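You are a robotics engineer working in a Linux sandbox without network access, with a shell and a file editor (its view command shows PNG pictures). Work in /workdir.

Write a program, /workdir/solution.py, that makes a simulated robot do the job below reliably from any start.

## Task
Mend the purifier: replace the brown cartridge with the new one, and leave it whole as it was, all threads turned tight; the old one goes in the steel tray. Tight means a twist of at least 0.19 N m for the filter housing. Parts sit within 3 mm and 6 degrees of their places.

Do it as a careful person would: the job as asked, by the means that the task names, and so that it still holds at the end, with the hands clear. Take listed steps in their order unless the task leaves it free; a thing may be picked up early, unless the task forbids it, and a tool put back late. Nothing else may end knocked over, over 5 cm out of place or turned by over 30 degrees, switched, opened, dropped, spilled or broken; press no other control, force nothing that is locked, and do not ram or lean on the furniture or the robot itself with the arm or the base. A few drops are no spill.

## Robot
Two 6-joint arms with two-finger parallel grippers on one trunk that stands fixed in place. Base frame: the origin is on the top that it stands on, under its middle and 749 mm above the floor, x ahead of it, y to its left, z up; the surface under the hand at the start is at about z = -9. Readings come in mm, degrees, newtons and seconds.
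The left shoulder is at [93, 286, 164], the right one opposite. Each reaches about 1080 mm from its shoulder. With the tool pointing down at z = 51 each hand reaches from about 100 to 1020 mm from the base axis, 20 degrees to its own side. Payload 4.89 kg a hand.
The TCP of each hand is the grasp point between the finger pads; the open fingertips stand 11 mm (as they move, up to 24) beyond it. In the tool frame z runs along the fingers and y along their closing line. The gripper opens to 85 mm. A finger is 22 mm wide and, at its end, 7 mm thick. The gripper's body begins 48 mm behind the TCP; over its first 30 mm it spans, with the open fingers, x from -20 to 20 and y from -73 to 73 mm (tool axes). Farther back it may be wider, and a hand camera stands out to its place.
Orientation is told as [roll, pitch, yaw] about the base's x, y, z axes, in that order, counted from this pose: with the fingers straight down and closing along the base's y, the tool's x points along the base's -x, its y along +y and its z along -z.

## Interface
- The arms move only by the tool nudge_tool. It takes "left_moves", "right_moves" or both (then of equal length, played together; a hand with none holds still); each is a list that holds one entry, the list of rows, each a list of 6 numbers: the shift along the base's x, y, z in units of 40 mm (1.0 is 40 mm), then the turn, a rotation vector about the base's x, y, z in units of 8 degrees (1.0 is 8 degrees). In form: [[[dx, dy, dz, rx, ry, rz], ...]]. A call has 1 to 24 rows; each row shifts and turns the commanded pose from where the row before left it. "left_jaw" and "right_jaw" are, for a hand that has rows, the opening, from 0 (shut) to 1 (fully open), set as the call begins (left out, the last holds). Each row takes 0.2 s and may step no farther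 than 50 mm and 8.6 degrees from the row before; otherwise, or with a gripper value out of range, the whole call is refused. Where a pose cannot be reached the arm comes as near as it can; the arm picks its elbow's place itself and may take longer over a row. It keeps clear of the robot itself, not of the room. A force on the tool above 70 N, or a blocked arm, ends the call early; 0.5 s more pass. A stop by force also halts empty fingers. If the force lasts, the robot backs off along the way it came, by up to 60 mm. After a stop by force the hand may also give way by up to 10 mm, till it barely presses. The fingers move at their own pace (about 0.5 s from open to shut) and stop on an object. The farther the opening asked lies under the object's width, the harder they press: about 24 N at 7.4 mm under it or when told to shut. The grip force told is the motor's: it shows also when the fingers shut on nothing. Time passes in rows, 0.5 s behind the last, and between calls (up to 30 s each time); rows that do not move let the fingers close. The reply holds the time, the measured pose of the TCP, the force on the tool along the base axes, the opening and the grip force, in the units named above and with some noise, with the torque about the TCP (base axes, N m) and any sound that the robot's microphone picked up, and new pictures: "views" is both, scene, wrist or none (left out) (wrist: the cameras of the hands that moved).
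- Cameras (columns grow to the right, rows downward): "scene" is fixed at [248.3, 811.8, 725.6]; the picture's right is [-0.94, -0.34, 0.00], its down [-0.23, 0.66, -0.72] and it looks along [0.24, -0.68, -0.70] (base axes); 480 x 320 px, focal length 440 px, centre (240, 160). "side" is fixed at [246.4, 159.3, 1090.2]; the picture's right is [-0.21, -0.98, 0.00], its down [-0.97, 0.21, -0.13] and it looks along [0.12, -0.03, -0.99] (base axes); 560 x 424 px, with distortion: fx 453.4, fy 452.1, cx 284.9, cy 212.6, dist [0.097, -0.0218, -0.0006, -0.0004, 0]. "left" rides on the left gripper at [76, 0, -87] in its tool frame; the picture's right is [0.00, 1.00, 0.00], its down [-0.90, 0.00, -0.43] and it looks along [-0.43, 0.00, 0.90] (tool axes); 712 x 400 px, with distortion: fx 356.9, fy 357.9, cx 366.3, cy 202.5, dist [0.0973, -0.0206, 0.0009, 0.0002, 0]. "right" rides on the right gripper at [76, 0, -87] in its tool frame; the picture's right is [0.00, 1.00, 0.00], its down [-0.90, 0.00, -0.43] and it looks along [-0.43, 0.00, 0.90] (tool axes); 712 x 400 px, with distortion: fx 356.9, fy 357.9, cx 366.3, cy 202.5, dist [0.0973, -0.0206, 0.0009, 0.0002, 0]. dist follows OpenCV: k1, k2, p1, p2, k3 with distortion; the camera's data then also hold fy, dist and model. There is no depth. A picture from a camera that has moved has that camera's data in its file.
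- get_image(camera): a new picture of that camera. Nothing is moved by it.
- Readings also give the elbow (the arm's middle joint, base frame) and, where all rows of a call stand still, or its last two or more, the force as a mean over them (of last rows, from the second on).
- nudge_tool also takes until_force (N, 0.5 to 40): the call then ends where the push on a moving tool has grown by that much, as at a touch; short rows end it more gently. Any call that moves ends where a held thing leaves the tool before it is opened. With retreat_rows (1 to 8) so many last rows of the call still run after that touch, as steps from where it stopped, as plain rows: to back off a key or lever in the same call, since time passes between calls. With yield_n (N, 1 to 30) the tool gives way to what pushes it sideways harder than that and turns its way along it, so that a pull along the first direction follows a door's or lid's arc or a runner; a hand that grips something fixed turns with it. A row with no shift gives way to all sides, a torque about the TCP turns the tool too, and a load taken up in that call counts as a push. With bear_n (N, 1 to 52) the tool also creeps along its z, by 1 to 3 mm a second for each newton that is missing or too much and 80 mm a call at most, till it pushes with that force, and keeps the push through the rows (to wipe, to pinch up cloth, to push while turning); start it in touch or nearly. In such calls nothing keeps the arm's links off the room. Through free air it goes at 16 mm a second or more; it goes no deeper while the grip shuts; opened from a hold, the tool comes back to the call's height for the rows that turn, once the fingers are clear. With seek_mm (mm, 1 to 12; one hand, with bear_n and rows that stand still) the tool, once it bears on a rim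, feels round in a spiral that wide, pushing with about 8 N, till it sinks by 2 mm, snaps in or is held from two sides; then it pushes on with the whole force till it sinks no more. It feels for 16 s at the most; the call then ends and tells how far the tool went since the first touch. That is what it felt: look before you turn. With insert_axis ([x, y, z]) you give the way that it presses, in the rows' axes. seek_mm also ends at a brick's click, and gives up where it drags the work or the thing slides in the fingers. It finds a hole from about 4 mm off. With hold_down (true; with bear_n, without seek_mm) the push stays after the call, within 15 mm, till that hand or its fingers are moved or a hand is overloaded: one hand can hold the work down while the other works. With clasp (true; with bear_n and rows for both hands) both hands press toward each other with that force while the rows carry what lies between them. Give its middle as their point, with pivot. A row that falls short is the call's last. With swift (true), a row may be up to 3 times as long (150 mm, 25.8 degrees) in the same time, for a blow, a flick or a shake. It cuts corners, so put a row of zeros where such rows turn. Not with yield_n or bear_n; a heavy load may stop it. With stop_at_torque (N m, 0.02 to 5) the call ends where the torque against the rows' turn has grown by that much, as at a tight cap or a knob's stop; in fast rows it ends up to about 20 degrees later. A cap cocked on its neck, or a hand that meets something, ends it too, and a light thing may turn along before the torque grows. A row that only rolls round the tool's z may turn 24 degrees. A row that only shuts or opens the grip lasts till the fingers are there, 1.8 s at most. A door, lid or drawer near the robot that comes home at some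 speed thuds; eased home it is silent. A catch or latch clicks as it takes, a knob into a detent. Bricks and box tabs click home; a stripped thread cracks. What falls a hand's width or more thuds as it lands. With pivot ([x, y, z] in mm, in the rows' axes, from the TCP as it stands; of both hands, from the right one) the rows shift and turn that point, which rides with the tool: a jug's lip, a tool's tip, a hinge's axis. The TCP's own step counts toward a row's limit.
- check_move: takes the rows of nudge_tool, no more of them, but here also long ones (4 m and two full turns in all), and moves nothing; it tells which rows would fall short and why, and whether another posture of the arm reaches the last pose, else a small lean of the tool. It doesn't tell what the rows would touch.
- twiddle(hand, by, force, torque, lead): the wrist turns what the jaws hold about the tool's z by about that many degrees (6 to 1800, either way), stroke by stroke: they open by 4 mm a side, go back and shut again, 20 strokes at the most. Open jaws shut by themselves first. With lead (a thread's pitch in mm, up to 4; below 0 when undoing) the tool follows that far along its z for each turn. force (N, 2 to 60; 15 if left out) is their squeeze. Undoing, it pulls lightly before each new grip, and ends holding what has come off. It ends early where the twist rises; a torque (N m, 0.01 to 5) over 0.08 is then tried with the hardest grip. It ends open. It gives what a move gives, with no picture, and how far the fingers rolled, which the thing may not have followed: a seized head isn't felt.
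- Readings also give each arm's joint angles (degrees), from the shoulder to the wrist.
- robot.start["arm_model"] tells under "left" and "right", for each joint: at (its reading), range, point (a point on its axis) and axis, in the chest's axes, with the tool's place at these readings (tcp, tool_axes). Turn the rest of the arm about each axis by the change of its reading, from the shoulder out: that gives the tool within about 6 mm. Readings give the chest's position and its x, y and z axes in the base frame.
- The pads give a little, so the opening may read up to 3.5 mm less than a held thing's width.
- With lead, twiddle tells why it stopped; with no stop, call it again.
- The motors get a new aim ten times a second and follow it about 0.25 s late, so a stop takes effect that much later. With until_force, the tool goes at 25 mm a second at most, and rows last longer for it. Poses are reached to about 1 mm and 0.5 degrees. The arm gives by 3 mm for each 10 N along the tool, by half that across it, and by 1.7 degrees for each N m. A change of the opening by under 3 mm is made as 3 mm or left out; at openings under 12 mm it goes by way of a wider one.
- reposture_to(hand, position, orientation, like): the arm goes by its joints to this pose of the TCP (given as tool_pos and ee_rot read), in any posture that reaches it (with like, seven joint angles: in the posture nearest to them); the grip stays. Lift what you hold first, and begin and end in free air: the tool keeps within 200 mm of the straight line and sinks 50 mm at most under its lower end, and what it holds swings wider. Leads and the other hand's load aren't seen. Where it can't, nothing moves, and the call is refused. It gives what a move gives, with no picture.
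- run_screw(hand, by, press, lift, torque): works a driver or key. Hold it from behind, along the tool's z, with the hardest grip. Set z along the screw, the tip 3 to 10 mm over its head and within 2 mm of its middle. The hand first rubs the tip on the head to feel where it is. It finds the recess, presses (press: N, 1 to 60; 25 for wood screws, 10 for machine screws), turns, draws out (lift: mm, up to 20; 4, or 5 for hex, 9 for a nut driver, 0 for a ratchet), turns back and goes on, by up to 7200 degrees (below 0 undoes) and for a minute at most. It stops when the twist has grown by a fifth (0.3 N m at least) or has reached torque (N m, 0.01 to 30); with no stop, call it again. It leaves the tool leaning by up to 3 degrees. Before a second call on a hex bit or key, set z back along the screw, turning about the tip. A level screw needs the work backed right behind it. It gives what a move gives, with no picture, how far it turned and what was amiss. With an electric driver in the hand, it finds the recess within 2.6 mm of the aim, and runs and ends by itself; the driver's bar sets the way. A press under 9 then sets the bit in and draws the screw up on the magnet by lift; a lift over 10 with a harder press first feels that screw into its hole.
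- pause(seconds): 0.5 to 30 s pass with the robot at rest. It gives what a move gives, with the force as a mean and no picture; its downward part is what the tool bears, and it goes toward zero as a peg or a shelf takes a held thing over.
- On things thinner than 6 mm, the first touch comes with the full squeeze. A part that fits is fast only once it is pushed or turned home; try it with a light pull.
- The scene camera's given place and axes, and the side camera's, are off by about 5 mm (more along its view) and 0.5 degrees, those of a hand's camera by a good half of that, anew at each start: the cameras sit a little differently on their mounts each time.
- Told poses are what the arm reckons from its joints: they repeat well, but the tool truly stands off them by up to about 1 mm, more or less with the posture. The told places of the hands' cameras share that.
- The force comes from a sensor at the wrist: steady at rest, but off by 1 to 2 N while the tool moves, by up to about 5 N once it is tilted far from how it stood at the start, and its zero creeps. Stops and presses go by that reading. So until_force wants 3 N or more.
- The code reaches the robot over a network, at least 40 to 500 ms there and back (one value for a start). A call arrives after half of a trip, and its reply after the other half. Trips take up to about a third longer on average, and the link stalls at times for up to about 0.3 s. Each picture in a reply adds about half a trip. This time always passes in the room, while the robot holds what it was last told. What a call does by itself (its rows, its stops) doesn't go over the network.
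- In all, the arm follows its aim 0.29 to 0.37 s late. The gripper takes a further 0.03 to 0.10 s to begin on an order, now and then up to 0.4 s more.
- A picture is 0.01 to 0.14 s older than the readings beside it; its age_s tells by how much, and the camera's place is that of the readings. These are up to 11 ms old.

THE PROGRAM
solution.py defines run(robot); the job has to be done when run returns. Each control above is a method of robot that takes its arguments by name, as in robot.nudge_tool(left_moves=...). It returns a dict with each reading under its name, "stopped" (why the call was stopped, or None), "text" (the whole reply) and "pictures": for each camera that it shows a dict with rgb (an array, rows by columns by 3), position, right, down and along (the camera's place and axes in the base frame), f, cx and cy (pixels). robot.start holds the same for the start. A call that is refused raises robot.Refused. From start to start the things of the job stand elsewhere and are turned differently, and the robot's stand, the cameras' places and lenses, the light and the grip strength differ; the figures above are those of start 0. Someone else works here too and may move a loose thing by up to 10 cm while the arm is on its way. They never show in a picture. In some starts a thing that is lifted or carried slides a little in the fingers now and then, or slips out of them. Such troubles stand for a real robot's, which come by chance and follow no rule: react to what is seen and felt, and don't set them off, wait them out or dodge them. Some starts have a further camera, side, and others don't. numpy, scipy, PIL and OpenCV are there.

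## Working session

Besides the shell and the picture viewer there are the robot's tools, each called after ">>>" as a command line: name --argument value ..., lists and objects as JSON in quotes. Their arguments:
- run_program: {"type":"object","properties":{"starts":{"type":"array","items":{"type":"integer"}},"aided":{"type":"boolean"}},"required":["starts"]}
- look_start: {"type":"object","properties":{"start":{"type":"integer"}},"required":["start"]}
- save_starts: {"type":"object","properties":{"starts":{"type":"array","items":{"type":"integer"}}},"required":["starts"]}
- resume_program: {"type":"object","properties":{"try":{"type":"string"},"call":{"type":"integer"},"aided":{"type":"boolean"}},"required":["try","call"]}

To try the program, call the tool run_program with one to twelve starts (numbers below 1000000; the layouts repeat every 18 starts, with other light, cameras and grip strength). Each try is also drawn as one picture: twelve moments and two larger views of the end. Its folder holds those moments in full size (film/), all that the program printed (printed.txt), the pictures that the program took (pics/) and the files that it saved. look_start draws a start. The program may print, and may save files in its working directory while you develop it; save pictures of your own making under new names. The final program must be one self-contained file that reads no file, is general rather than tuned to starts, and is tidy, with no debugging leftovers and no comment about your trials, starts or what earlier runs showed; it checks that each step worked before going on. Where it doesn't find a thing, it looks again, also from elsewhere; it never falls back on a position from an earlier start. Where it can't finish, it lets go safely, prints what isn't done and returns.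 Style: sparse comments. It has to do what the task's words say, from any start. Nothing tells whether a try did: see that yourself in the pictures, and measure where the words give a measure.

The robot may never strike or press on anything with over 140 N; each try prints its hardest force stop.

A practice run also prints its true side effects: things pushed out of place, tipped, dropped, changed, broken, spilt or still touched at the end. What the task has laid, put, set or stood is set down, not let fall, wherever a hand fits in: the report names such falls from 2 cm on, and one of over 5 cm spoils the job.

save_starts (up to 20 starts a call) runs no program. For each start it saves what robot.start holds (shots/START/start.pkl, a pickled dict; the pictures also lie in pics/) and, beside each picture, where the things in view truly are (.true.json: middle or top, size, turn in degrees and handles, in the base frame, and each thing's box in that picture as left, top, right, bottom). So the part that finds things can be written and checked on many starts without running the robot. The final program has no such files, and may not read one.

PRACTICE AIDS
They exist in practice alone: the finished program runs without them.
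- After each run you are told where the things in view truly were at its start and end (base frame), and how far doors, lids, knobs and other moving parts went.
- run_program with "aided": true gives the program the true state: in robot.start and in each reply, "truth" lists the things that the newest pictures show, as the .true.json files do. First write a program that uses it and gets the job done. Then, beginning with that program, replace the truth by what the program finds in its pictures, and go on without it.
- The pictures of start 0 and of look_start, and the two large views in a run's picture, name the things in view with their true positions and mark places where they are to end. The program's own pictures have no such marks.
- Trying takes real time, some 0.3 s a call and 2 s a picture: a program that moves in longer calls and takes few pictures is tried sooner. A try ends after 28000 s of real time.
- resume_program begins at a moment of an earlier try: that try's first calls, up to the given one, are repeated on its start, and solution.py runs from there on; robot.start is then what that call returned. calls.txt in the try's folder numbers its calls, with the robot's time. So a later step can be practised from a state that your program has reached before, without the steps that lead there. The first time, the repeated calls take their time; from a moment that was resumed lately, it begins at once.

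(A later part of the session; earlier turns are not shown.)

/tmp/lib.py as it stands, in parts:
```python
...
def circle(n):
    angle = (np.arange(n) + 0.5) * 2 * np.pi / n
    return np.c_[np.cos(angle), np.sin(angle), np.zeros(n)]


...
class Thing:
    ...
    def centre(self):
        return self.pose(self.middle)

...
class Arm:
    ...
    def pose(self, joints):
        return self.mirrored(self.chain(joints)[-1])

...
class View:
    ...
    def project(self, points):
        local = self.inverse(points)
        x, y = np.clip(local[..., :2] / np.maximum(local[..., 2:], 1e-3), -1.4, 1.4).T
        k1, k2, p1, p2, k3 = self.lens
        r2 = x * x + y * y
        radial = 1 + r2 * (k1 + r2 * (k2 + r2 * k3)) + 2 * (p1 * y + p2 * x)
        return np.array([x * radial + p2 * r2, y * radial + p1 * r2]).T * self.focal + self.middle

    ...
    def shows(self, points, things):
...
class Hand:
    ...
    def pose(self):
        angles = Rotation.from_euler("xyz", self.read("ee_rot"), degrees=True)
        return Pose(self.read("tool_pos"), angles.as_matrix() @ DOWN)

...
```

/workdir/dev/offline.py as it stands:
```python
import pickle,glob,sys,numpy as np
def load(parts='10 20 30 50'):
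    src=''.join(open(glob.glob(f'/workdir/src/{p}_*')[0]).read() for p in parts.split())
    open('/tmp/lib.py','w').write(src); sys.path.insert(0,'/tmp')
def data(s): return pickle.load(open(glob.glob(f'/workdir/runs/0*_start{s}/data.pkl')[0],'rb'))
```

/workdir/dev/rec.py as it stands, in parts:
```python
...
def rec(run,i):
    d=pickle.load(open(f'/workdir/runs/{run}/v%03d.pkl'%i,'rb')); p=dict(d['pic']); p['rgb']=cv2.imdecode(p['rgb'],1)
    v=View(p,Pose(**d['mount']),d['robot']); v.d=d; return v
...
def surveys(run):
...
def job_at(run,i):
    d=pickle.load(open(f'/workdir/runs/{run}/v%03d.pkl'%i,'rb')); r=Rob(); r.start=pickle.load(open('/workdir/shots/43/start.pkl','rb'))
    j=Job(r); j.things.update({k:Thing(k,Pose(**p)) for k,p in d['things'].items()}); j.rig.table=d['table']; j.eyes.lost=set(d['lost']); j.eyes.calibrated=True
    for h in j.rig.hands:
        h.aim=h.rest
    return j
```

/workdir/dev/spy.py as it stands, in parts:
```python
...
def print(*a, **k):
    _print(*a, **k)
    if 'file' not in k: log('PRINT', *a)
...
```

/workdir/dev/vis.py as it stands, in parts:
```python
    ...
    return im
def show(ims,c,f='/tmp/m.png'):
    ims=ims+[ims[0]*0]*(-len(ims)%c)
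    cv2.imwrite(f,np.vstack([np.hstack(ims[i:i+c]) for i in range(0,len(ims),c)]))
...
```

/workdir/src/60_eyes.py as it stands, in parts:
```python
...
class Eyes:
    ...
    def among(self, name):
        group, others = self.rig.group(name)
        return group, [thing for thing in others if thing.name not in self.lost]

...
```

```bash
cd /workdir && cat src/70_job.py
```

```text
# ---------------------------------------------------------------- handling the pieces

SPARE, DRAG, MOVES = 18.0, 34.0, 4
LEAD, STROKES, TIGHT = 2.5, 20, 0.30
FEELING = np.r_[np.zeros((1, 3)), 1.1 * circle(6), 2.2 * circle(10)]


def turns(name):
    return range(0, 360, 180 if name == "bar" else 30)


def top_grip(name, yaw, lean):
    return tool(PIECES[name].grip * UP, yaw, lean)


def cross_width(name):
    """In a cross grip, the bar is taken by the ends of its handle."""
    return 43 if name == "bar" else PIECES[name].width


def cross_grip(name, pose, height, lean):
    """A grip across a piece, with the hand leaning by so much from the piece's axis towards its y."""
    depth = 0 if name == "bar" else 9
    return (pose * tool(height * UP, np.copysign(90, lean), lean)).back(finger_reach(cross_width(name)) - depth)


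def cross_grips(thing):
    """The grips across a piece, each with its cost and with a pose of the piece that goes with it."""
    poses = [(0, thing.pose), (0, thing.pose * spun(180))]
    if thing.name != "bar":
        flips = [Pose(), Pose(CARTRIDGE_HEIGHT * UP, turn([180, 0, 0]))][:1 + (thing.name in CARTRIDGES)]
        ends = [thing.pose * flip for flip in flips]
        ends = [level(end.p, heading(end.R[:, 2]) + 90) * Pose(R=turn([end.tilt(), 0, 0])) for end in ends]
        poses = [(abs(roll), end * spun(roll)) for end, roll in product(ends, (0, -12, 12, -24, 24))]
        if thing.pose.tilt() < UPRIGHT:
            poses = [(0, thing.pose * spun(roll)) for roll in range(0, 180, 20)]
    for (cost, pose), (rank, height) in product(poses, enumerate(PIECES[thing.name].across)):
        for lean, side in product((1, 30, 45, 60, 75, 90, 105, 120), (1, -1)):
            yield cost + 5 * rank + abs(lean - 45) / 10, pose, cross_grip(thing.name, pose, height, lean * side)


class Worker:
    def __init__(self, robot):
        self.rig = Rig(robot)
        self.eyes, self.things = Eyes(self.rig), self.rig.things
        self.reserved, self.loosened = np.zeros((0, 4)), False
        self.ways = list(product((0, -25, 25), self.rig.hands))

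    def room(self, hand, name, load=None, spare=SPARE, **options):
        ignore = [*filter(self.rig.seated, PIECES)] if self.rig.seated(name) else self.rig.nested(name)
        return Room(hand, PIECES[name].width + spare, ignore, load, **options)

    def clear(self, hand):
        if length(hand.aim.p - hand.rest.p) > 5:
            hand.go(hand.rest, OPEN)

    def withdraw(self):
        for hand in self.rig.hands:
            self.clear(hand)

    def grasp(self, hand, name, grip, watch=None, spare=SPARE, shy=SHY):
        watched = self.things[watch or name]
        relative = watched.pose.inverse() * grip
        hand.go(grip.back(HOVER), PIECES[name].width + spare, shy)
        self.eyes.confirm(hand, watched.name, 4 if watch else 12)
        hand.move((watched.pose * relative).back(HOVER))
        hand.engaged = True
        if hand.touch(watched.pose * relative, 5, force=6):
            hand.failed.append(hand.aim)
            self.eyes.lose(watched.name, "cannot be reached: the fingers met something")
        if not watch:
            self.eyes.confirm(hand, name, 4)
            hand.move(watched.pose * relative)
        self.close(hand, name)

    def close(self, hand, name):
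        hand.jaw(PIECES[name].width - 14)
        self.check_grip(hand, name)

    def check_grip(self, hand, name):
        if all(abs(hand.opening - width) > 4 for width in (PIECES[name].width, cross_width(name))):
            hand.load = {}
            self.eyes.lose(name, "is not in the fingers")

    def release(self, hand):
        hand.load, hand.engaged = {}, False
        hand.jaw(hand.opening + SPARE)
        hand.move(hand.aim.back(HOVER), 20)

    def lift(self, hand, name, shift):
        hand.load = {thing.name: hand.pose.inverse() * thing.pose for thing in self.rig.group(name)[0]}
        self.eyes.handled.add(name)
        low = hand.aim
        if hand.touch(low + shift, 5, force=10):
            self.check_grip(hand, name)
            hand.touch(low, 5, force=10)
            hand.load = {}
            raise Trouble(f"the {name} does not come free")
        hand.aim, hand.engaged = hand.pose, False
        self.check_grip(hand, name)

    def take(self, name, ways=None):
        """Takes a standing piece by its top and lifts it, in the first of the ways that has room; gives the hand."""
        for lean, hand in (ways or self.ways) if self.things[name].pose.tilt() < UPRIGHT else ():
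            grips = [self.things[name].pose * top_grip(name, yaw, lean) for yaw in turns(name)]
            for _, grip in self.room(hand, name).ranked(grips)[:1]:
                self.clear(hand.other)
                self.grasp(hand, name, grip)
                if name == "housing" and self.rig.seated(name):
                    self.unscrew(hand)
                self.lift(hand, name, (PIECES[name].entry + 20) * UP)
                return hand
        return None

    def fetch(self, name, ways=None):
        for _ in range(MOVES):
            if hand := self.take(name, ways):
                return hand
            self.free(name)
        raise Trouble(f"the {name} leaves no room for a hand")

    def clearance(self, name, points):
        """How much room there is for a piece at each of these points on the table."""
        nested, points = self.rig.nested(name), np.array(points)
        obstacles = Obstacles([thing for thing in self.things.values() if thing.name not in nested])
        gaps = [obstacles.gaps(np.c_[points + z * UP, np.zeros(len(points))]) for z in (10, 120)]
        gaps += [length(points + 100 * UP - sphere[:3]) - sphere[3] for sphere in (*self.reserved, *POLE)]
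        gaps += [length((points - hand.arm.root * hand.arm.mirror)[:, :2]) - 200 for hand in self.rig.hands]
        return np.min(gaps, axis=0)

    def spots(self, name):
        """Free places on the table from which the left hand can take a piece again, the handiest first."""
        left, grid = self.rig.left, self.eyes.bare
        gaps = self.clearance(name, grid)
        chosen = []
        for i in np.argsort(0.15 * length(grid - self.things["purifier"].pose.p) - np.minimum(gaps, 80)):
            if gaps[i] > 55 and all(length(grid[i] - spot) > 45 for spot in chosen):
                chosen.append(grid[i])
                grips = [tool(grid[i] + PIECES[name].grip * UP, yaw) for yaw in (0, 90, 180, 270)]
                if self.room(left, name).ranked(grips):
                    yield grid[i]

    def parking(self, hand, name, offset, origin, suits=None, lying=False):
        """A place for a held piece that the hand can get to. A lying one must be easy to stand up from there."""
        room, group = self.room(hand, name, {name: offset}), self.rig.group(name)[0]
        posture = group[0].tipped(TILTS[name][lying])
        if not lying:
            posture += -min(group[0].pose.inverse()(thing.pose.p)[2] for thing in group) * UP
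        for spot in islice(filter(suits, (Pose(spot) * posture for spot in self.spots(name))), 25):
            places = [level(spot.p - posture.p, yaw) * posture for yaw in range(0, 360, 30)]
            if lying:
                places = [place for place in places if self.handy(name, place)]
            for merit, goal in room.ranked([place * offset.inverse() for place in places])[:3]:
                if merit > 8 and room.route(origin, goal + 50 * UP):
                    return goal * offset
        return None

    def handy(self, name, pose):
        grips = [cross_grip(name, pose, PIECES[name].across[0], lean) for lean in (45, -45)]
        return any(merit > 15 for merit, _ in self.room(self.rig.left, name).ranked(grips))

    def set_down(self, hand, name, place, ground=None):
        """Stands a held piece at a place on the table, or in the thing named as its ground."""
        hand.go(place * hand.load[name].inverse() + (70 if ground else 50) * UP)
        self.check_grip(hand, name)
        view = self.eyes.held(hand, name)
        if ground:
            self.eyes.confirm(hand, ground, 8, view)
        goal = place * hand.load[name].inverse()
        hand.move(goal + (hand.aim.p - goal.p) * UP)
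        if hand.touch(goal + 18 * UP, 5) or not hand.touch(goal + -15 * UP, 1):
            self.check_grip(hand, name)
            self.reserved = np.r_[self.reserved, [np.r_[place(100 * UP), 0]]]
            raise Trouble(f"the {name} did not meet the ground where it should")
        self.check_grip(hand, name)
        self.release(hand)
        put(self.rig.group(name)[0], place)
        self.eyes.confirm(hand, name, 12)

    def park(self, hand, name, suits=None):
        held = hand, name, hand.load[name], hand.aim
        if not (place := self.parking(*held, suits) or self.parking(*held, lying=True)):
            raise Trouble(f"there is no free place for the {name}")
        self.set_down(hand, name, place)

    def turn_over(self, name):
        """Takes a piece across and sets it on its foot, or else lays it down where that can be done."""
        tight, options = {"spare": cross_width(name) + 9 - PIECES[name].width, "shy": 0}, []
        rooms = {hand: self.room(hand, name, **tight) for hand in self.rig.hands}
        for hand, (cost, pose, grip) in product(rooms, cross_grips(self.things[name])):
            options += [(min(merit, 25) - cost + 10 * (hand is self.rig.left), hand, grip, pose)
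                        for merit, _ in rooms[hand].ranked([grip])]
        options.sort(key=first, reverse=True)
        for hand in rooms:
            hand.jaw(cross_width(name) + 9)
        for lying, (_, hand, grip, pose) in product((False, True), options):
            offset, shift = grip.inverse() * pose, 25 * UP - 50 * grip.R[:, 2]
            if (lying or offset.tilt() > 115) and hand.reaches(grip, rooms[hand]):
                if place := self.parking(hand, name, offset, grip + shift, lying=lying):
                    put(self.rig.group(name)[0], pose)
                    self.grasp(hand, name, grip, **tight)
                    self.lift(hand, name, shift)
                    self.set_down(hand, name, place)
                    return True
        return False

    def drag_out(self, name):
        """Drags or rolls a low piece under the shut fingertips, towards where there is more room."""
        thing = self.things[name]
        points = thing.pose(np.vstack([part.corners for part in thing.parts]))
        top = points[points[:, 2] > points[:, 2].max() - 1].mean(axis=0)
        side = max(circle(16), key=lambda side: self.clearance(name, thing.pose(thing.corners) + DRAG * side).min())
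        poses = [tool(top + 3 * UP - 5 * side, heading(side) + yaw, lean).back(finger_reach(0))
                 for lean, yaw in product((0, 10, -10, 25, -25), (0, 180))]
        for hand in self.rig.hands:
            hand.jaw(0)
            room = Room(hand, 0, self.rig.nested(name), shy=0)
            for _, pose in room.ranked(poses[:6]) + room.ranked(poses[6:]):
                if room.gap(pose + DRAG * side) > 2 and hand.reaches(pose, room):
                    hand.go(pose.back(HOVER), shy=0)
                    self.eyes.confirm(hand, name, 3)
                    hand.move(pose + 10 * UP, 10)
                    hand.engaged = True
                    if hand.touch(pose + -8 * UP, 1, force=3):
                        hand.move(hand.aim + -1.5 * UP)
                        hand.touch(hand.aim + DRAG * side, 3, force=10)
                    hand.move(hand.aim + 30 * UP)
                    self.eyes.lose(name, "had to be dragged into the open")

    def binned(self, name):
        return np.all(np.abs(self.things["tray"].pose.inverse()(self.things[name].centre)) < (62, 52, 50))

    def make_room(self, name):
        """Takes the nearest loose piece away from this one; false if there is none to take."""
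        obstacle, centre = Obstacles([self.things[name]]), self.things[name].centre
        gaps = {n: obstacle.gaps(placed(self.things[n].pose, self.things[n].beads)).min() for n in PIECES
                if self.rig.nested(n)[0] == n != name and not self.rig.seated(n) and not self.binned(n)}
        for other in sorted((n for n in gaps if gaps[n] < 60), key=gaps.get):
            if hand := self.take(other):
                self.park(hand, other, lambda place: length(place.p - centre) > 170)
            if hand or self.turn_over(other):
                return True
        return False

    def free(self, name):
        """One move towards having a tipped or hemmed-in piece stand in the open."""
        self.withdraw()
        loose = not self.rig.seated(name)
        if not (loose and self.turn_over(name) or self.make_room(name)):
            if loose and (name == "bar" or abs(self.things[name].pose.tilt() - 90) < 30):
                self.drag_out(name)
            self.eyes.lose(name, "is where no hand can take it")

    def stand_up(self, name):
        for _ in range(MOVES):
            if self.things[name].pose.tilt() > UPRIGHT:
                self.free(name)

    def insert(self, name):
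        """Brings a piece down on its seat and keeps hold of it."""
        hand, piece = self.fetch(name), PIECES[name]
        room = Room(hand, piece.width + SPARE, PIECES)
        goals = [self.rig.seat(name) * spun(yaw) * hand.load[name].inverse() for yaw in turns(name)]
        options = room.ranked(goals[:1] * (name in ("bar", "cage"))) or room.ranked(goals)
        if not options:
            raise Trouble(f"there is no room to put the {name} in with this grip")
        twist = self.rig.seat(name).inverse() * options[0][1] * hand.load[name]
        hand.go(options[0][1] + (piece.entry + 25) * UP)
        for shift in FEELING:
            self.check_grip(hand, name)
            self.eyes.confirm(hand, "purifier", 4, self.eyes.held(hand, name))
            goal = self.rig.seat(name) * twist * hand.load[name].inverse() + shift
            hand.move(goal + (hand.aim.p - goal.p) * UP)
            met = hand.touch(goal + -6 * UP, 2)
            self.check_grip(hand, name)
            height = hand.pose.p[2] - goal.p[2]
            if met and height < piece.slack:
                put(self.rig.group(name)[0], self.rig.seat(name) * twist + (name == "housing") * height * UP)
                hand.load, hand.engaged = {}, True
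                return hand
            hand.move(hand.aim + 5 * UP)
        hand.move(goal + (piece.entry + 25) * UP, 10)
        raise Trouble(f"the {name} does not go onto its seat")

    def swing(self, hand, way):
        """How far the upright tool can roll, anticlockwise for a way of 1."""
        room, angle = Room(hand, PIECES["housing"].width + 12, PIECES), 0
        while (way * hand.joints[5] + angle < 155
               and room.gap(hand.aim * spun(-way * (angle + 10))) > 1):
            angle += 10
        return way * angle

    def regrip(self, hand, way):
        """Takes a fresh, upright hold of the housing, with the wrist wound back."""
        hand.jaw(PIECES["housing"].width + 12)
        hand.aim = hand.pose
        hand.move(tool(self.things["housing"].pose(PIECES["housing"].grip * UP), heading(-hand.aim.R[:, 0])))
        hand.roll(self.swing(hand, -way))
        self.close(hand, "housing")

    def stroke(self, hand, way, step, torque):
        """Turns the housing along its thread; gives the angle, and whether the torque ended it."""
        angle, before = self.swing(hand, way), hand.joints[5]
        free = hand.roll(angle, step, LEAD * angle / 360, stop_at_torque=torque)
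        self.check_grip(hand, "housing")
        angle = hand.joints[5] - before
        self.things["housing"].pose += LEAD * angle / 360 * UP
        return abs(angle), not free

    def unscrew(self, hand):
        """Turns the housing till a light pull lifts it. A thread that binds is first turned in a little."""
        binds = self.loosened
        for _ in range(STROKES):
            if binds:
                self.regrip(hand, -1)
                hand.roll(-50, 10, stop_at_torque=0.12)
            self.regrip(hand, 1)
            _, binds = self.stroke(hand, 1, 23, 0.3 if self.loosened else 1.2)
            self.loosened |= not binds
            low = hand.aim
            if not hand.touch(low + 5 * UP, 0.6):
                self.things["housing"].pose += 5 * UP
                return
            hand.move(low, 2)
        raise Trouble("the housing does not come off its thread")

    def tighten(self, hand):
        turned = 0.0
        for _ in range(STROKES):
            self.regrip(hand, -1)
            angle, stopped = self.stroke(hand, -1, 10, 0.12)
            turned += angle
            while stopped and hand.joints[5] > -170:
                hand.roll(-3)
                twist = hand.twist()
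                if twist > TIGHT and hand.twist() > TIGHT:
                    if turned < 540:
                        raise Trouble("the housing binds before it is down")
                    return
                stopped = twist > 0.08
        raise Trouble("the housing does not get tight")


# ---------------------------------------------------------------- the job

ATTEMPTS = 10
SURVEY_SHIFTS = (0, 0, 0), (-40, 70, 20), (80, -60, 0)


class Job(Worker):
    def pulls(self, cage, holder, hold):
        """The other hand's grips on the stopper while the cage is held, with their merits, the best first."""
        body, found = holder.body(hold, PIECES["cage"].width), []
        room = self.room(holder.other, "stopper", other=body, shy=0)
        for yaw in (180, 150, 210, 30, 330):
            pull = top_grip("stopper", heading(hold.R[:, 2]) + yaw, 0) + cage(CAGE_HEIGHT * UP)
            if min(room.gap(pull), room.gap(pull.back(HOVER))) > 6:
                found.append((min(bead_gap(placed(pull, room.gripper), room.other_arm) - 17, 40), pull, room))
        return sorted(found, key=first, reverse=True)

    def side_hold(self, cage):
        """The best hand and its pose to hold the cage from the side, if there is room for that."""
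        holds = [tool(cage(55 * UP), yaw, pitch).back(4) for yaw, pitch in product(range(0, 360, 5), (-55, -65))]
        options = [(min(merit, pull[0]) + 30 * abs(hold.R[2, 2]), hand, hold) for hand in self.rig.hands
                   for merit, hold in self.room(hand, "cage").ranked(holds) for pull in self.pulls(cage, hand, hold)]
        return max(options, key=first, default=())[1:]

    def prepare(self):
        """Keeps the room for holding the cage free of parked things."""
        if plan := self.side_hold(self.things["cage"].pose):
            hand, hold = plan
            self.reserved = np.vstack([hand.body(hold.back(distance), OPEN) for distance in (0, HOVER)])

    def take_off(self, name):
        if self.rig.seated(name) or "old" in self.rig.nested(name):
            self.park(self.fetch(name), name)

    def draw_stopper(self):
        cage = self.things["cage"]
        if cage.pose.tilt() > UPRIGHT or not self.side_hold(cage.pose):
            self.park(self.fetch("cage"), "cage", self.side_hold)
        if not (plan := self.side_hold(cage.pose)):
            raise Trouble("there is no room to hold the cage")
        holder, hold = plan
        puller = holder.other
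        self.clear(puller)
        self.grasp(holder, "cage", hold, watch="cage")
        puller.jaw(PIECES["stopper"].width + SPARE)
        pulls = self.pulls(cage.pose, holder, holder.aim)
        pull = next((pull for _, pull, room in pulls if puller.reaches(pull, room)), None)
        if pull is None:
            holder.failed.append(hold)
            raise Trouble("the hands are in each other's way")
        self.grasp(puller, "stopper", pull, watch="cage", shy=0)
        low = puller.aim
        if not puller.move(low + 22 * UP, 2) or puller.opening < PIECES["stopper"].width - 4:
            raise Trouble("the stopper did not come out")
        puller.touch(low + 7.5 * UP, 1, force=3)
        self.things["stopper"].pose = cage.pose + (CAGE_HEIGHT + 4.8) * UP
        self.release(puller)
        self.clear(puller)
        self.release(holder)
        self.reserved = np.zeros((0, 4))

    def tray_place(self, hand, grip):
        """The merit of the best place in the tray for the brown cartridge with this grip, and that place."""
        room, found = Room(hand, PIECES["old"].width + SPARE, ["old", "tray"]), []
        for x, y in product((0, -32, 32), (0, -22, 22)):
            spot = self.things["tray"].pose((x, y, TRAY_FLOOR))
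            goals = [level(spot, yaw) * grip for yaw in turns("old")]
            found += [(merit - np.hypot(x, y) / 6, goal * grip.inverse()) for merit, goal in room.ranked(goals)]
        return max(found, key=first, default=(-99, None))

    def discard(self):
        if self.binned("old"):
            return
        merits = {(lean, hand): self.tray_place(hand, top_grip("old", 0, lean))[0] for lean, hand in self.ways}
        hand = self.fetch("old", sorted(merits, key=lambda way: -min(merits[way], 10)))
        _, place = self.tray_place(hand, hand.load["old"].inverse())
        if place is None:
            raise Trouble(f"the {hand.name} hand has no room at the tray")
        self.set_down(hand, "old", place, "tray")

    def put_on(self, *names):
        for name in names:
            if not self.rig.seated(name, 4):
                hand = self.insert(name)
                self.release(hand)
                self.eyes.confirm(hand, name, 3)

    def press_stopper(self):
        top = self.things["cage"].pose((CAGE_HEIGHT + 13 + finger_reach(0)) * UP)
        for hand in self.rig.hands:
            for _, home in Room(hand, 0, PIECES).ranked([tool(top, yaw) for yaw in turns("stopper")])[:1]:
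                self.clear(hand.other)
                hand.go(home + 30 * UP, 0)
                hand.move(home + 11 * UP)
                hand.touch(home + -8 * UP, 0.6)
                for force in (25, 33, 40):
                    hand.touch(home + -20 * UP, 1, force=force)
                    height = hand.pose.p[2] - home.p[2]
                    if height < 2:
                        break
                hand.move(home + 50 * UP)
                if abs(height) > 2.5:
                    raise Trouble("the stopper does not go home")
                self.things["stopper"].pose = self.rig.seat("stopper")
                return
        raise Trouble("no hand has room at the stopper")

    def close_housing(self):
        hand = self.insert("housing")
        self.tighten(hand)
        self.things["housing"].pose = self.rig.seat("housing")
        self.release(hand)
        self.eyes.confirm(hand, "housing", 3)

    def steps(self):
        return [("find the things", self.prepare),
                ("stand the new cartridge up", self.stand_up, "new"),
                ("take the locking bar off", self.take_off, "bar"),
                ("unscrew the housing", self.take_off, "housing"),
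                ("draw the stopper", self.draw_stopper),
                ("take the cage off", self.take_off, "cage"),
                ("put the brown cartridge in the tray", self.discard),
                ("put the new cartridge in", self.put_on, "new"),
                ("put the cage back", self.put_on, "new", "cage"),
                ("press the stopper home", self.press_stopper),
                ("screw the housing tight", self.close_housing),
                ("put the locking bar back", self.put_on, "bar"),
                ("take the hands away", self.withdraw)]

    def back_off(self):
        """Lets go of whatever is not being carried, the upper hand first."""
        for hand in sorted(self.rig.hands, key=lambda hand: -hand.aim.p[2]):
            if hand.engaged and not hand.load:
                self.release(hand)
                self.clear(hand)
            for name in list(hand.load)[:1]:
                with suppress(Trouble):
                    self.check_grip(hand, name)

    def unload(self):
        for hand in self.rig.hands:
            for name in list(hand.load)[:1]:
                self.clear(hand.other)
                self.park(hand, name)

    def attempt(self, what, step, *arguments):
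        for count in range(ATTEMPTS):
            try:
                self.back_off()
                if self.eyes.lost:
                    self.eyes.survey(SURVEY_SHIFTS[:1 + count // 2])
                self.unload()
                step(*arguments)
                return True
            except (Trouble, self.rig.robot.Refused) as trouble:
                print(f"Trying to {what}: {trouble}")
        return False

    def give_up(self):
        for step in (self.back_off, self.unload, self.withdraw):
            with suppress(Trouble, self.rig.robot.Refused):
                step()


def run(robot):
    job = Job(robot)
    steps = job.steps()
    while steps and job.attempt(*steps[0]):
        del steps[0]
    if steps:
        job.give_up()
        print("Not done: " + ", ".join(map(first, steps)))
    else:
        print("The cartridge is replaced and the purifier is closed.")
```

```bash
cd /workdir && cat src/50_rig.py; cat dev/rec.py; cat dev/t_4005.py
```

```text
# ---------------------------------------------------------------- moving

POLE = np.r_[beads((0, 0, 0), (0, 0, 80), 60), beads((0, 0, 100), (-170, 0, 900), 40)]
OPEN, HOVER, UPRIGHT = 85.0, 70.0, 12.0
SLANTS = (0, 0), (0.6, 0), (0, 0.6), (-0.6, 0), (0, -0.6)
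SHY = 27.0  # nearer to itself than this, the robot may refuse to go


class Room:
    """The free space round one arm and its load; the other arm rests unless its body is given."""

    def __init__(self, hand, opening, ignore=(), load=None, other=None, shy=SHY):
        things, load = hand.rig.things, load or {}
        self.arm, self.table, self.failed, self.shy = hand.arm, hand.rig.table, hand.failed, shy
        self.obstacles = Obstacles([t for n, t in things.items() if n not in ignore and n not in load])
        self.gripper = hand_beads(opening)
        self.carried = np.vstack([self.gripper] + [placed(at, things[n].beads) for n, at in load.items()])
        self.other = hand.other.body(hand.other.rest, OPEN) if other is None else other
        self.other_arm = self.other[:-len(self.gripper)]

    def gap(self, pose):
        joints = self.arm.joints(pose)
        if joints is None:
            return -1e3
        foot, inner, outer = self.arm.links(joints)
        hand = placed(pose, self.carried)
        gripper = hand[:len(self.gripper)]
        moving, links = np.r_[gripper, outer], np.r_[inner, outer]
        if (moving[:, 2] - moving[:, 3]).min() < self.table + 1:
            return -1e2
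        padded = np.r_[inner + [0, 0, 0, 2], outer + [0, 0, 0, 18], hand]
        return min(self.obstacles.gaps(padded).min(), bead_gap(np.r_[links, hand], POLE),
                   bead_gap(hand, np.r_[foot, inner, self.other]),
                   bead_gap(gripper, np.r_[foot, inner, self.other_arm]) - self.shy,
                   bead_gap(links, self.other) - SHY, 6 * (self.arm.limits[2, 1] - joints[2]))

    def ranked(self, poses):
        """The poses that leave room to come and go, each with its merit, the best first."""
        found = []
        for pose in poses:
            least = self.gap(pose)
            if least > 2:
                ways = ((0.5, 0), (1, 0), (0, 2), (1, 2))
                least = min(least, *(self.gap(pose.back(back * HOVER) + up * HOVER * UP) for back, up in ways))
            if least > 2:
                tried = sum(length(p.p - pose.p) < 150 and length(turn_of(p.R.T @ pose.R)) < 20 for p in self.failed)
                found.append((min(least, 35) / (1 + tried) - abs(self.arm.joints(pose)[5]) / 40, pose))
        return sorted(found, key=first, reverse=True)

    def raised(self, pose, height, slant):
        outward = (pose.p - self.arm.root * self.arm.mirror) * [1, 1, 0]
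        return pose + (height - pose.p[2]) * (UP + slant * outward / length(outward))

    def route(self, origin, goal):
        """Up, across and down to the goal, no higher than it takes to stay clear."""
        at_origin, at_goal = self.gap(origin), self.gap(goal)
        ways = product(SLANTS, (20, 6), (0, 40, 80, 120, 170, 230, 300))
        for slants, margin, rise in ways if at_goal > 1 else ():
            height = max(origin.p[2], goal.p[2]) + rise
            a, b = self.raised(origin, height, slants[0]), self.raised(goal, height, slants[1])
            qa, qb = self.arm.joints(a), self.arm.joints(b)
            if qa is None or qb is None:
                continue
            n = int(max(np.abs(qb - qa).max() / 5, length(b.p - a.p) / 20)) + 1
            across = [self.arm.pose(qa + (qb - qa) * i / n) for i in range(1, n)] + [b]
            legs = [(line(origin, a, 20), min(0.4 * margin, at_origin - 2)),
                    (across, np.clip(min(self.gap(a + 80 * UP), self.gap(b + 80 * UP)) - 2, 1, margin)),
                    (line(b, goal, 20), min(0.4 * margin, at_goal - 1))]
            if all(self.gap(pose) >= need for leg, need in legs for pose in leg):
                return thinned([origin] + [pose for leg, _ in legs for pose in leg])
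        return None


def thinned(path):
    """Drops the first pose and all that a row can step over."""
    kept = [path[0]]
    for pose, following in zip(path[1:], path[2:]):
        if length(following.p - kept[-1].p) > 45 or length(turn_of(following.R @ kept[-1].R.T)) > 8:
            kept += line(kept[-1], pose)
    return kept[1:] + line(kept[-1], path[-1])


class Hand:
    def __init__(self, rig, name):
        self.rig, self.name, self.arm = rig, name, Arm(name, rig.reply)
        self.aim = self.pose
        self.rest = tool(np.multiply((480, 420, 400), self.arm.mirror))
        self.load, self.engaged, self.failed = {}, False, []

    def read(self, key):
        return np.array(self.rig.reply[f"{self.name}_{key}"], float)

    @property
    def pose(self):
        angles = Rotation.from_euler("xyz", self.read("ee_rot"), degrees=True)
        return Pose(self.read("tool_pos"), angles.as_matrix() @ DOWN)

    @property
    def joints(self):
        return np.delete(self.read("joint angles"), 2)

    @property
    def opening(self):
        return float(self.read("opening"))

    @property
    def other(self):
        return self.rig.right if self is self.rig.left else self.rig.left

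    def body(self, pose=None, opening=None):
        joints = self.joints if pose is None else self.arm.joints(pose)
        gripper = placed(pose or self.pose, hand_beads(opening or self.opening))
        return np.vstack([*self.arm.links(joints), gripper])

    def rows(self, poses):
        rows = [np.r_[(b.p - a.p) / 40, turn_of(b.R @ a.R.T) / 8].tolist() for a, b in zip([self.aim] + poses, poses)]
        return {self.name + "_moves": [rows]}

    def reaches(self, grip, room):
        """Whether there is a way to a grip that the robot allows, with the fingers as they are."""
        path = room.route(self.aim, grip.back(HOVER))
        if path is None:
            return False
        sparse = path[::-1][::len(path) // 23 + 1][::-1]
        return "short" not in self.rig.robot.check_move(**self.rows(sparse + [grip]))["text"]

    def follow(self, poses, jaw=None, **options):
        """Moves through the poses; false if the move was stopped."""
        if jaw is not None:
            options[self.name + "_jaw"] = float(np.clip(jaw / OPEN, 0, 1))
        while poses:
            stretch, poses = poses[:24], poses[24:]
            self.rig.reply = self.rig.robot.nudge_tool(**self.rows(stretch), **options)
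            stopped = self.rig.reply["stopped"]
            self.aim = self.pose if stopped else stretch[-1]
            for name, offset in self.load.items():
                self.rig.things[name].pose = self.pose * offset
            if stopped:
                return False
            if "out of reach" in self.rig.reply["text"] and length(self.pose.p - self.aim.p) > 2:
                self.failed.append(self.aim)
                self.aim = self.pose
                raise Trouble(f"the {self.name} arm fell short")
        return True

    def move(self, goal, step=45.0, **options):
        return self.follow(line(self.aim, goal, step), **options)

    def jaw(self, opening):
        return self.follow([self.aim], jaw=opening)

    def touch(self, goal, step, force=4.0):
        """Moves towards the goal; true if something was met on the way."""
        return not self.move(goal, step, until_force=force)

    def roll(self, angle, step=23.0, rise=0.0, **options):
        """Turns the upright tool anticlockwise, as seen from above."""
        n = int(np.ceil(abs(angle) / step))
        return self.follow([Pose(self.aim.p + rise * t * UP, self.aim.R @ turn(-angle * t * UP))
                            for t in np.arange(1, n + 1) / max(n, 1)], **options)

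    def twist(self, readings=2):
        """The mean torque about the vertical."""
        total = 0.0
        for _ in range(readings):
            self.rig.reply = self.rig.robot.pause(seconds=0.5)
            total += self.read("wrist_torque")[2]
        return total / readings

    def go(self, goal, jaw=None, shy=SHY):
        if jaw is not None and jaw < self.opening - 3:
            self.jaw(jaw)
        room = Room(self, max(jaw or 0, self.opening), load=self.load, other=self.other.body(), shy=shy)
        path = room.route(self.aim, goal)
        if path is None:
            self.failed.append(goal)
            raise Trouble(f"the {self.name} hand has no free way to {goal.p.round()}")
        if not self.follow(path, jaw) or length(self.pose.p - goal.p) > 4:
            self.aim = self.pose
            raise Trouble(self.rig.reply["stopped"] or f"the {self.name} hand ended off its goal")


class Rig:
    def __init__(self, robot):
        self.robot, self.reply = robot, robot.start
        self.things, self.table = {}, -5.0
        self.hands = self.left, self.right = Hand(self, "left"), Hand(self, "right")

    def seat(self, name):
        return self.things["purifier"].pose * Pose(PIECES[name].seat)

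    def seated(self, name, height=17):
        off = self.seat(name).inverse() * self.things[name].pose
        return off.tilt() < UPRIGHT and length(off.p[:2]) < 6 and abs(off.p[2]) < height and not self.holder(name)

    def holder(self, name):
        return next((hand for hand in self.hands if name in hand.load), None)

    def nested(self, name):
        """The pieces that share a place with this one, itself included."""
        inverse = self.things[name].pose.inverse()
        return [n for n in PIECES if self.holder(n) is self.holder(name)
                and length(inverse(self.things[n].centre) / [12, 12, 140]) < 1]

    def group(self, name):
        """A thing and what moves with it, and all other things."""
        riders = []
        if name == "purifier":
            riders = [n for n in PIECES if n in self.things and self.seated(n)]
        elif name == "cage":
            pinned = length(self.things["stopper"].pose.p - self.things[name].pose(CAGE_HEIGHT * UP)) < 2
            riders = [n for n in self.nested(name) if n == "stopper" or pinned and n in CARTRIDGES]
        group = [self.things[n] for n in [name] + riders]
        return group, [thing for thing in self.things.values() if thing not in group]
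"helpers to replay the recorded views of a run"
import sys,glob,pickle,os,re
n='lib%d'%os.getpid(); open(f'/tmp/{n}.py','w').write(''.join(open(f).read() for f in sorted(glob.glob('/workdir/src/*.py')))); sys.path.insert(0,'/tmp')
exec(f'from {n} import *'); LIB=sys.modules[n]
from vis import draw,show
np.set_printoptions(precision=1,suppress=True,linewidth=220)
def rec(run,i):
    d=pickle.load(open(f'/workdir/runs/{run}/v%03d.pkl'%i,'rb')); p=dict(d['pic']); p['rgb']=cv2.imdecode(p['rgb'],1)
    v=View(p,Pose(**d['mount']),d['robot']); v.d=d; return v
def nviews(run): return len(glob.glob(f'/workdir/runs/{run}/v*.pkl'))
def surveys(run):
    "index lists of the surveys"
    out=[];last=-5
    for i in range(1,nviews(run)+1):
        d=pickle.load(open(f'/workdir/runs/{run}/v%03d.pkl'%i,'rb'))
        if d['pose']['p'][2]>385:
            if i!=last+1 or (d['hand']=='left' and d['pose']['p'][0]>500): out.append([])
            out[-1].append(i); last=i
    return out
class Rob:
    class Refused(Exception): pass
    def check_move(s,**k): return dict(text='')
def job_at(run,i):
    d=pickle.load(open(f'/workdir/runs/{run}/v%03d.pkl'%i,'rb')); r=Rob(); r.start=pickle.load(open('/workdir/shots/43/start.pkl','rb'))
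    j=Job(r); j.things.update({k:Thing(k,Pose(**p)) for k,p in d['things'].items()}); j.rig.table=d['table']; j.eyes.lost=set(d['lost']); j.eyes.calibrated=True
    for h in j.rig.hands:
        h.aim=h.rest
    return j
from rec import *
for run in sorted(os.path.basename(r) for r in glob.glob('/workdir/runs/05[2]_*')+glob.glob('/workdir/runs/042_*')):
    for idx in surveys(run)[1:4]:
        if len(idx)<5: continue
        j=job_at(run,idx[-1]); e=j.eyes; views=[rec(run,i) for i in idx]; out=[]
        for n in (*FIXTURES,*PIECES):
            if n in e.lost or not e.in_sight(views,n): continue
            g,o=e.among(n); p=g[0].pose
            out.append('%s %.2f'%(n[:4],fit(views,g,o,LEVEL))); put(g,p)
            if n=='purifier': out.append('(bare %.2f)'%fit(views,g[:1],o+g[1:],LEVEL)); g[0].pose=p
        print(run[9:],idx[0],e.lost,*out,flush=True)
```

```bash
cd /workdir/dev && cat vis.py && cat > t_4017.py <<'E'
from rec import *
run='053_start4017'
print(surveys(run))
idx=[58,59]+surveys(run)[-7][:0]+list(range(60,65))+list(range(70,80))
j=job_at(run,64)
bar=Thing('bar',j.things['bar'].pose+np.array([-71.5,-11.3,0]))
ims=[]
for i in idx[:12]:
    v=rec(run,i); im=np.uint8(np.clip(v.rgb,0,255)).copy()
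    u=v.project(bar.centre[None])[0]; cv2.circle(im,tuple(int(a) for a in u),40,(0,255,0),1)
    cv2.putText(im,str(i),(10,30),0,1,(255,255,0),2)
    print(i,v.d['hand'],v.d['pose']['p'],u,v.shows(bar.pose(bar.corners),j.eyes.among('bar')[1]).mean())
    ims.append(cv2.resize(im,(534,300)))
cv2.imwrite('/tmp/m.png',np.vstack([np.hstack(ims[k:k+3]) for k in range(0,12,3)])[...,::-1])
E
python3 t_4017.py
```

```text
from offline import *; load('10 20 30 40 50')
from lib import *
import json
np.set_printoptions(precision=2,suppress=True,linewidth=220)
NOB=np.zeros((0,4))
CAM=Pose((76,0,-87),np.c_[[0,1,0],[-0.9031,0,-0.4293],[-0.4293,0,0.9031]])
def tcp(rep,h): return Pose(rep[h+'_tool_pos'],Rotation.from_euler('xyz',rep[h+'_ee_rot'],degrees=True).as_matrix()@DOWN)
def body(d,rep):
    return np.vstack([b for h in ('left','right') for b in (*Arm(h,d['start']).links(np.delete(rep[h+'_joint angles'],2)),placed(tcp(rep,h),hand_beads(rep[h+'_opening'])))])
def picture(f):
    j=json.load(open(f.replace('.png','')+'.json')); j['rgb']=cv2.imread(f.replace('.png','')+'.png')[...,::-1]; return j
def draw(view,group,others=[],zoom=2,size=None,label='',gamma=.7):
    pts,px,n=view.outline(group,others)
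    im=(255*(np.clip(view.rgb[...,::-1],0,255)/255)**gamma).astype(np.uint8)
    if len(px)==0: px=view.middle[None]; n=np.array([[1.,0]])
    c=(px.min(0)+px.max(0))/2
    if size: zoom=min(size[0]/(np.ptp(px[:,0])+24),size[1]/(np.ptp(px[:,1])+24),6)
    else: size=tuple((view.size*zoom).astype(int)); c=view.size/2
    M=np.array([[zoom,0,size[0]/2-zoom*c[0]],[0,zoom,size[1]/2-zoom*c[1]]])
    im=cv2.warpAffine(im,M,size,flags=cv2.INTER_CUBIC)
    off,cl=view.edges(px,n,3)
    for p,o,w in zip(px@M[:,:2].T+M[:,2],off,cl):
        cv2.circle(im,tuple((p*16).astype(int)),20,(0,255,0) if w>.5 and abs(o)<1 else (0,255,255) if w>.5 else (0,0,255),-1,cv2.LINE_AA,4)
    cv2.putText(im,label,(3,14),0,.45,(255,255,0),1,cv2.LINE_AA)
    return im
def show(ims,c,f='/tmp/m.png'):
    ims=ims+[ims[0]*0]*(-len(ims)%c)
    cv2.imwrite(f,np.vstack([np.hstack(ims[i:i+c]) for i in range(0,len(ims),c)]))
TOLD={'left':Pose((76.3,-.55,-87.3),turn([0,-.06,-.02])@CAM.R),'right':Pose((76.7,.05,-86.2),turn([0,-.06,-.02])@CAM.R)}
def mount_of(pics,h):
    vs=[]
    for p in pics:
        v=View(p,Pose(),NOB); v.told=Pose(TOLD[h].p,Rotation.from_matrix(TOLD[h].R).as_matrix()); v.remount(Pose()); vs.append(v)
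    C=vs[0].camera; best=[]
    for dz in range(-15,16,3):
        F=Thing('fingers',Pose(-C.p/length(C.p)*dz))
        F.pose+=slide(vs,[F],[],8,.5)[1]
        fit(vs,[F],[],(4,4,4,.05,.05,.2),C); best.append((agreement(vs,[F],[]),dz,F))
    F=max(best)[2]
    return C.inverse()*F.pose.inverse()*C,vs,F
def scene(s):
    d=data(s); T=d['truth']; z=T['purifier base']['foot_top_z'][0]
    yaw=T['purifier base']['yaw']; R=turn(yaw*UP)
    o=np.mean([np.array(T[n]['centre'])-R[:,0]*x for n,x in (('purifier base',75),('brown cartridge',0),('carbon block',95),('locking bar',47.5))],0)
    P=level([*o[:2],z],yaw); th={}
    th['purifier']=Thing('purifier',P); th['housing']=Thing('housing',P+HOUSING_Z*UP); th['bar']=Thing('bar',P*Pose((47.5,0,BAR_Z))); th['old']=Thing('old',P+SOCKET_Z*UP)
    l=T['purifier leaflet']; th['leaflet']=Thing('leaflet',level(l['centre'][:2]+[z],l['yaw'])*Pose((0,-95,0),turn([60,0,0])))
    for k,n in (('stand','peg stand'),('tray','steel tray')): th[k]=Thing(k,level(T[n]['centre'][:2]+[z],T[n]['yaw']))
    n=T['new cartridge']; th['new']=Thing('new',level(n['centre'],n['yaw'])*Pose(R=turn([n['tilt'],0,0]))*Pose((0,0,-41.5)))
    M={h:mount_of([v['pic'] for v in d['views'] if v['hand']==h][:3],h)[0] for h in ('left','right')}
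    vs=[]
    for v in d['views']:
        w=View(v['pic'],M[v['hand']],body(d,v['reply'])); w.tag=v['tag']; w.h=v['hand']; w.tcp=tcp(v['reply'],v['hand']); vs.append(w)
    return d,th,vs
def bundle(cases,reach=3,sig=2.0,tie={}):
    "cases: (views, group, others, spread, frame); prints the radial / vertical change wanted for every edge"
    import scipy.sparse as sp, scipy.sparse.linalg as sl
    cols={}; R=[];C=[];V=[];b=[];w=[];pri={};keys=[]
    def col(k,s): pri[k]=s; return cols.setdefault(k,len(cols))
    for ci,(views,group,others,spread,frame) in enumerate(cases):
        frame=frame or Pose(group[0].centre)
        for view in views:
            for th in group:
                eye=th.pose.inverse()(view.camera.p)
                for pi,part in enumerate(th.parts):
                    for kind,m in zip([k for k in 'lh' if k in part.edges]+['s','s'],part.marks(eye)):
                        P=th.pose(m[:,:3]); ok=view.shows(P,group+others)
                        if not ok.any(): continue
                        m=m[ok];P=P[ok]; px=view.project(P); t=view.project(P+.1*m[:,3:]@th.pose.R.T)-px; n=t[:,::-1]*[1,-1]/length(t)[:,None]
                        off,cl=view.edges(px,n,reach); d=lambda mv:((view.project(P+.1*mv)-px)*n).sum(1)*10
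                        rel=(m[:,:3]-part.centre)*[1,1,0]; core=np.clip(rel,-(part.half-part.corner),part.half-part.corner)*[1,1,0]; out=rel-core; out/=length(out)[:,None]+1e-9
                        name=tie.get((th.name,pi),(th.name,pi))
                        ent=[]
                        if part.corner==part.half[0]: ent.append((col((*name,'r'),sig),d(out@th.pose.R.T)))
                        else: ent+=[(col((*name,a),sig),d((out*e)@th.pose.R.T)) for a,e in zip('xy',np.eye(3))]
                        if abs(part.centre[:2]).max()>0 and th.name in('fingers','bar'): ent.append((col((*name,'at'),sig),d(th.pose.R@np.sign(part.centre*[1,1,0]))))
                        if th.name=='purifier' and pi==0: ent+=[(col((*name,'at'+a),sig),d(th.pose.R@e)) for a,e in zip('xy',np.eye(3))]
                        if kind!='s': ent.append((col((*name,kind),sig),d(th.pose.R[:,2])))
                        for k,mv in enumerate([*frame.R.T,*(np.cross(np.radians(a),P-frame.p) for a in frame.R.T)]): ent.append((col((ci,k),spread[k]),d(mv)))
                        i=np.arange(len(off))+len(b); b+=list(off); w+=list(cl); keys+=[(*name,kind)]*len(off)
                        for c,v in ent: R.append(i);C.append(i*0+c);V.append(v)
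    A=sp.csr_matrix((np.concatenate(V),(np.concatenate(R),np.concatenate(C)))); b=np.array(b); w=np.array(w); x=np.zeros(A.shape[1]); P=sp.diags([1/pri[k]**2 for k in cols])
    for s in (3,2,1.5,1,.8,.8):
        W=sp.diags(w/(1+((b-A@x)/s)**2)**2/4); x=sl.spsolve((A.T@W@A+P).tocsc(),A.T@W@b)
    r=b-A@x; out={}
    for k,c in cols.items():
        if isinstance(k[0],str): out.setdefault(k[:2],[]).append('%s %+.2f'%(k[2],x[c]))
    ka=np.array([str(k) for k in keys])
    for k in sorted(out):
        print(k,' '.join(out[k]),' | hits',' '.join('%s %.2f(%d)'%(e,(w*(abs(r)<1))[ka==str((*k,e))].mean(),(ka==str((*k,e))).sum()) for e in 'lhs' if (ka==str((*k,e))).any()))
[[1, 2, 3, 4, 5], [19, 20, 21, 22, 23], [60, 61, 62, 63, 64], [65], [66, 67, 68, 69, 70, 71, 72, 73, 74], [75, 76, 77, 78, 79, 80, 81, 82, 83, 84], [86], [87], [88, 89, 90, 91, 92, 93, 94, 95, 96, 97, 98, 99, 100], [102, 103], [104, 105, 106, 107, 108, 109, 110, 111, 112, 113, 114, 115, 116], [118], [119], [120, 121, 122, 123, 124, 125, 126, 127, 128, 129, 130, 131, 132], [134], [135], [136, 137, 138, 139, 140, 141, 142, 143, 144, 145, 146, 147, 148], [150], [151], [152, 153, 154, 155, 156, 157, 158, 159, 160, 161, 162, 163, 164], [166], [167], [168, 169, 170, 171, 172, 173, 174, 175, 176, 177, 178, 179, 180]]
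58 left [130.2 150.6 106.2] [240.6 203.8] 0.90625
59 left [131.4 149.1  34.3] [172.9 288.3] 0.71875
60 left [539.7 399.9 399.7] [ 137.6 -233.3] 0.0
61 left [349.6 420.  400.1] [140.5 -36.4] 0.0
62 right [ 369.9 -110.   399.1] [570.9 -59.1] 0.0
63 right [ 349.9 -310.   399.8] [745.9 -52.2] 0.0
64 left [350.2 129.6 400.3] [375.6 -35.4] 0.0
70 right [330.1 -40.2 420.1] [497.9 -12.7] 0.09375
71 right [ 349.8 -309.6  400.2] [741.6 -46.9] 0.0
72 right [ 310.4 -240.4  419.8] [662.   -0.9] 0.40625
73 left [349.6 129.8 400.2] [373.6 -33.9] 0.0
74 left [310.7 199.7 419.1] [323.3   9.3] 0.796875
```

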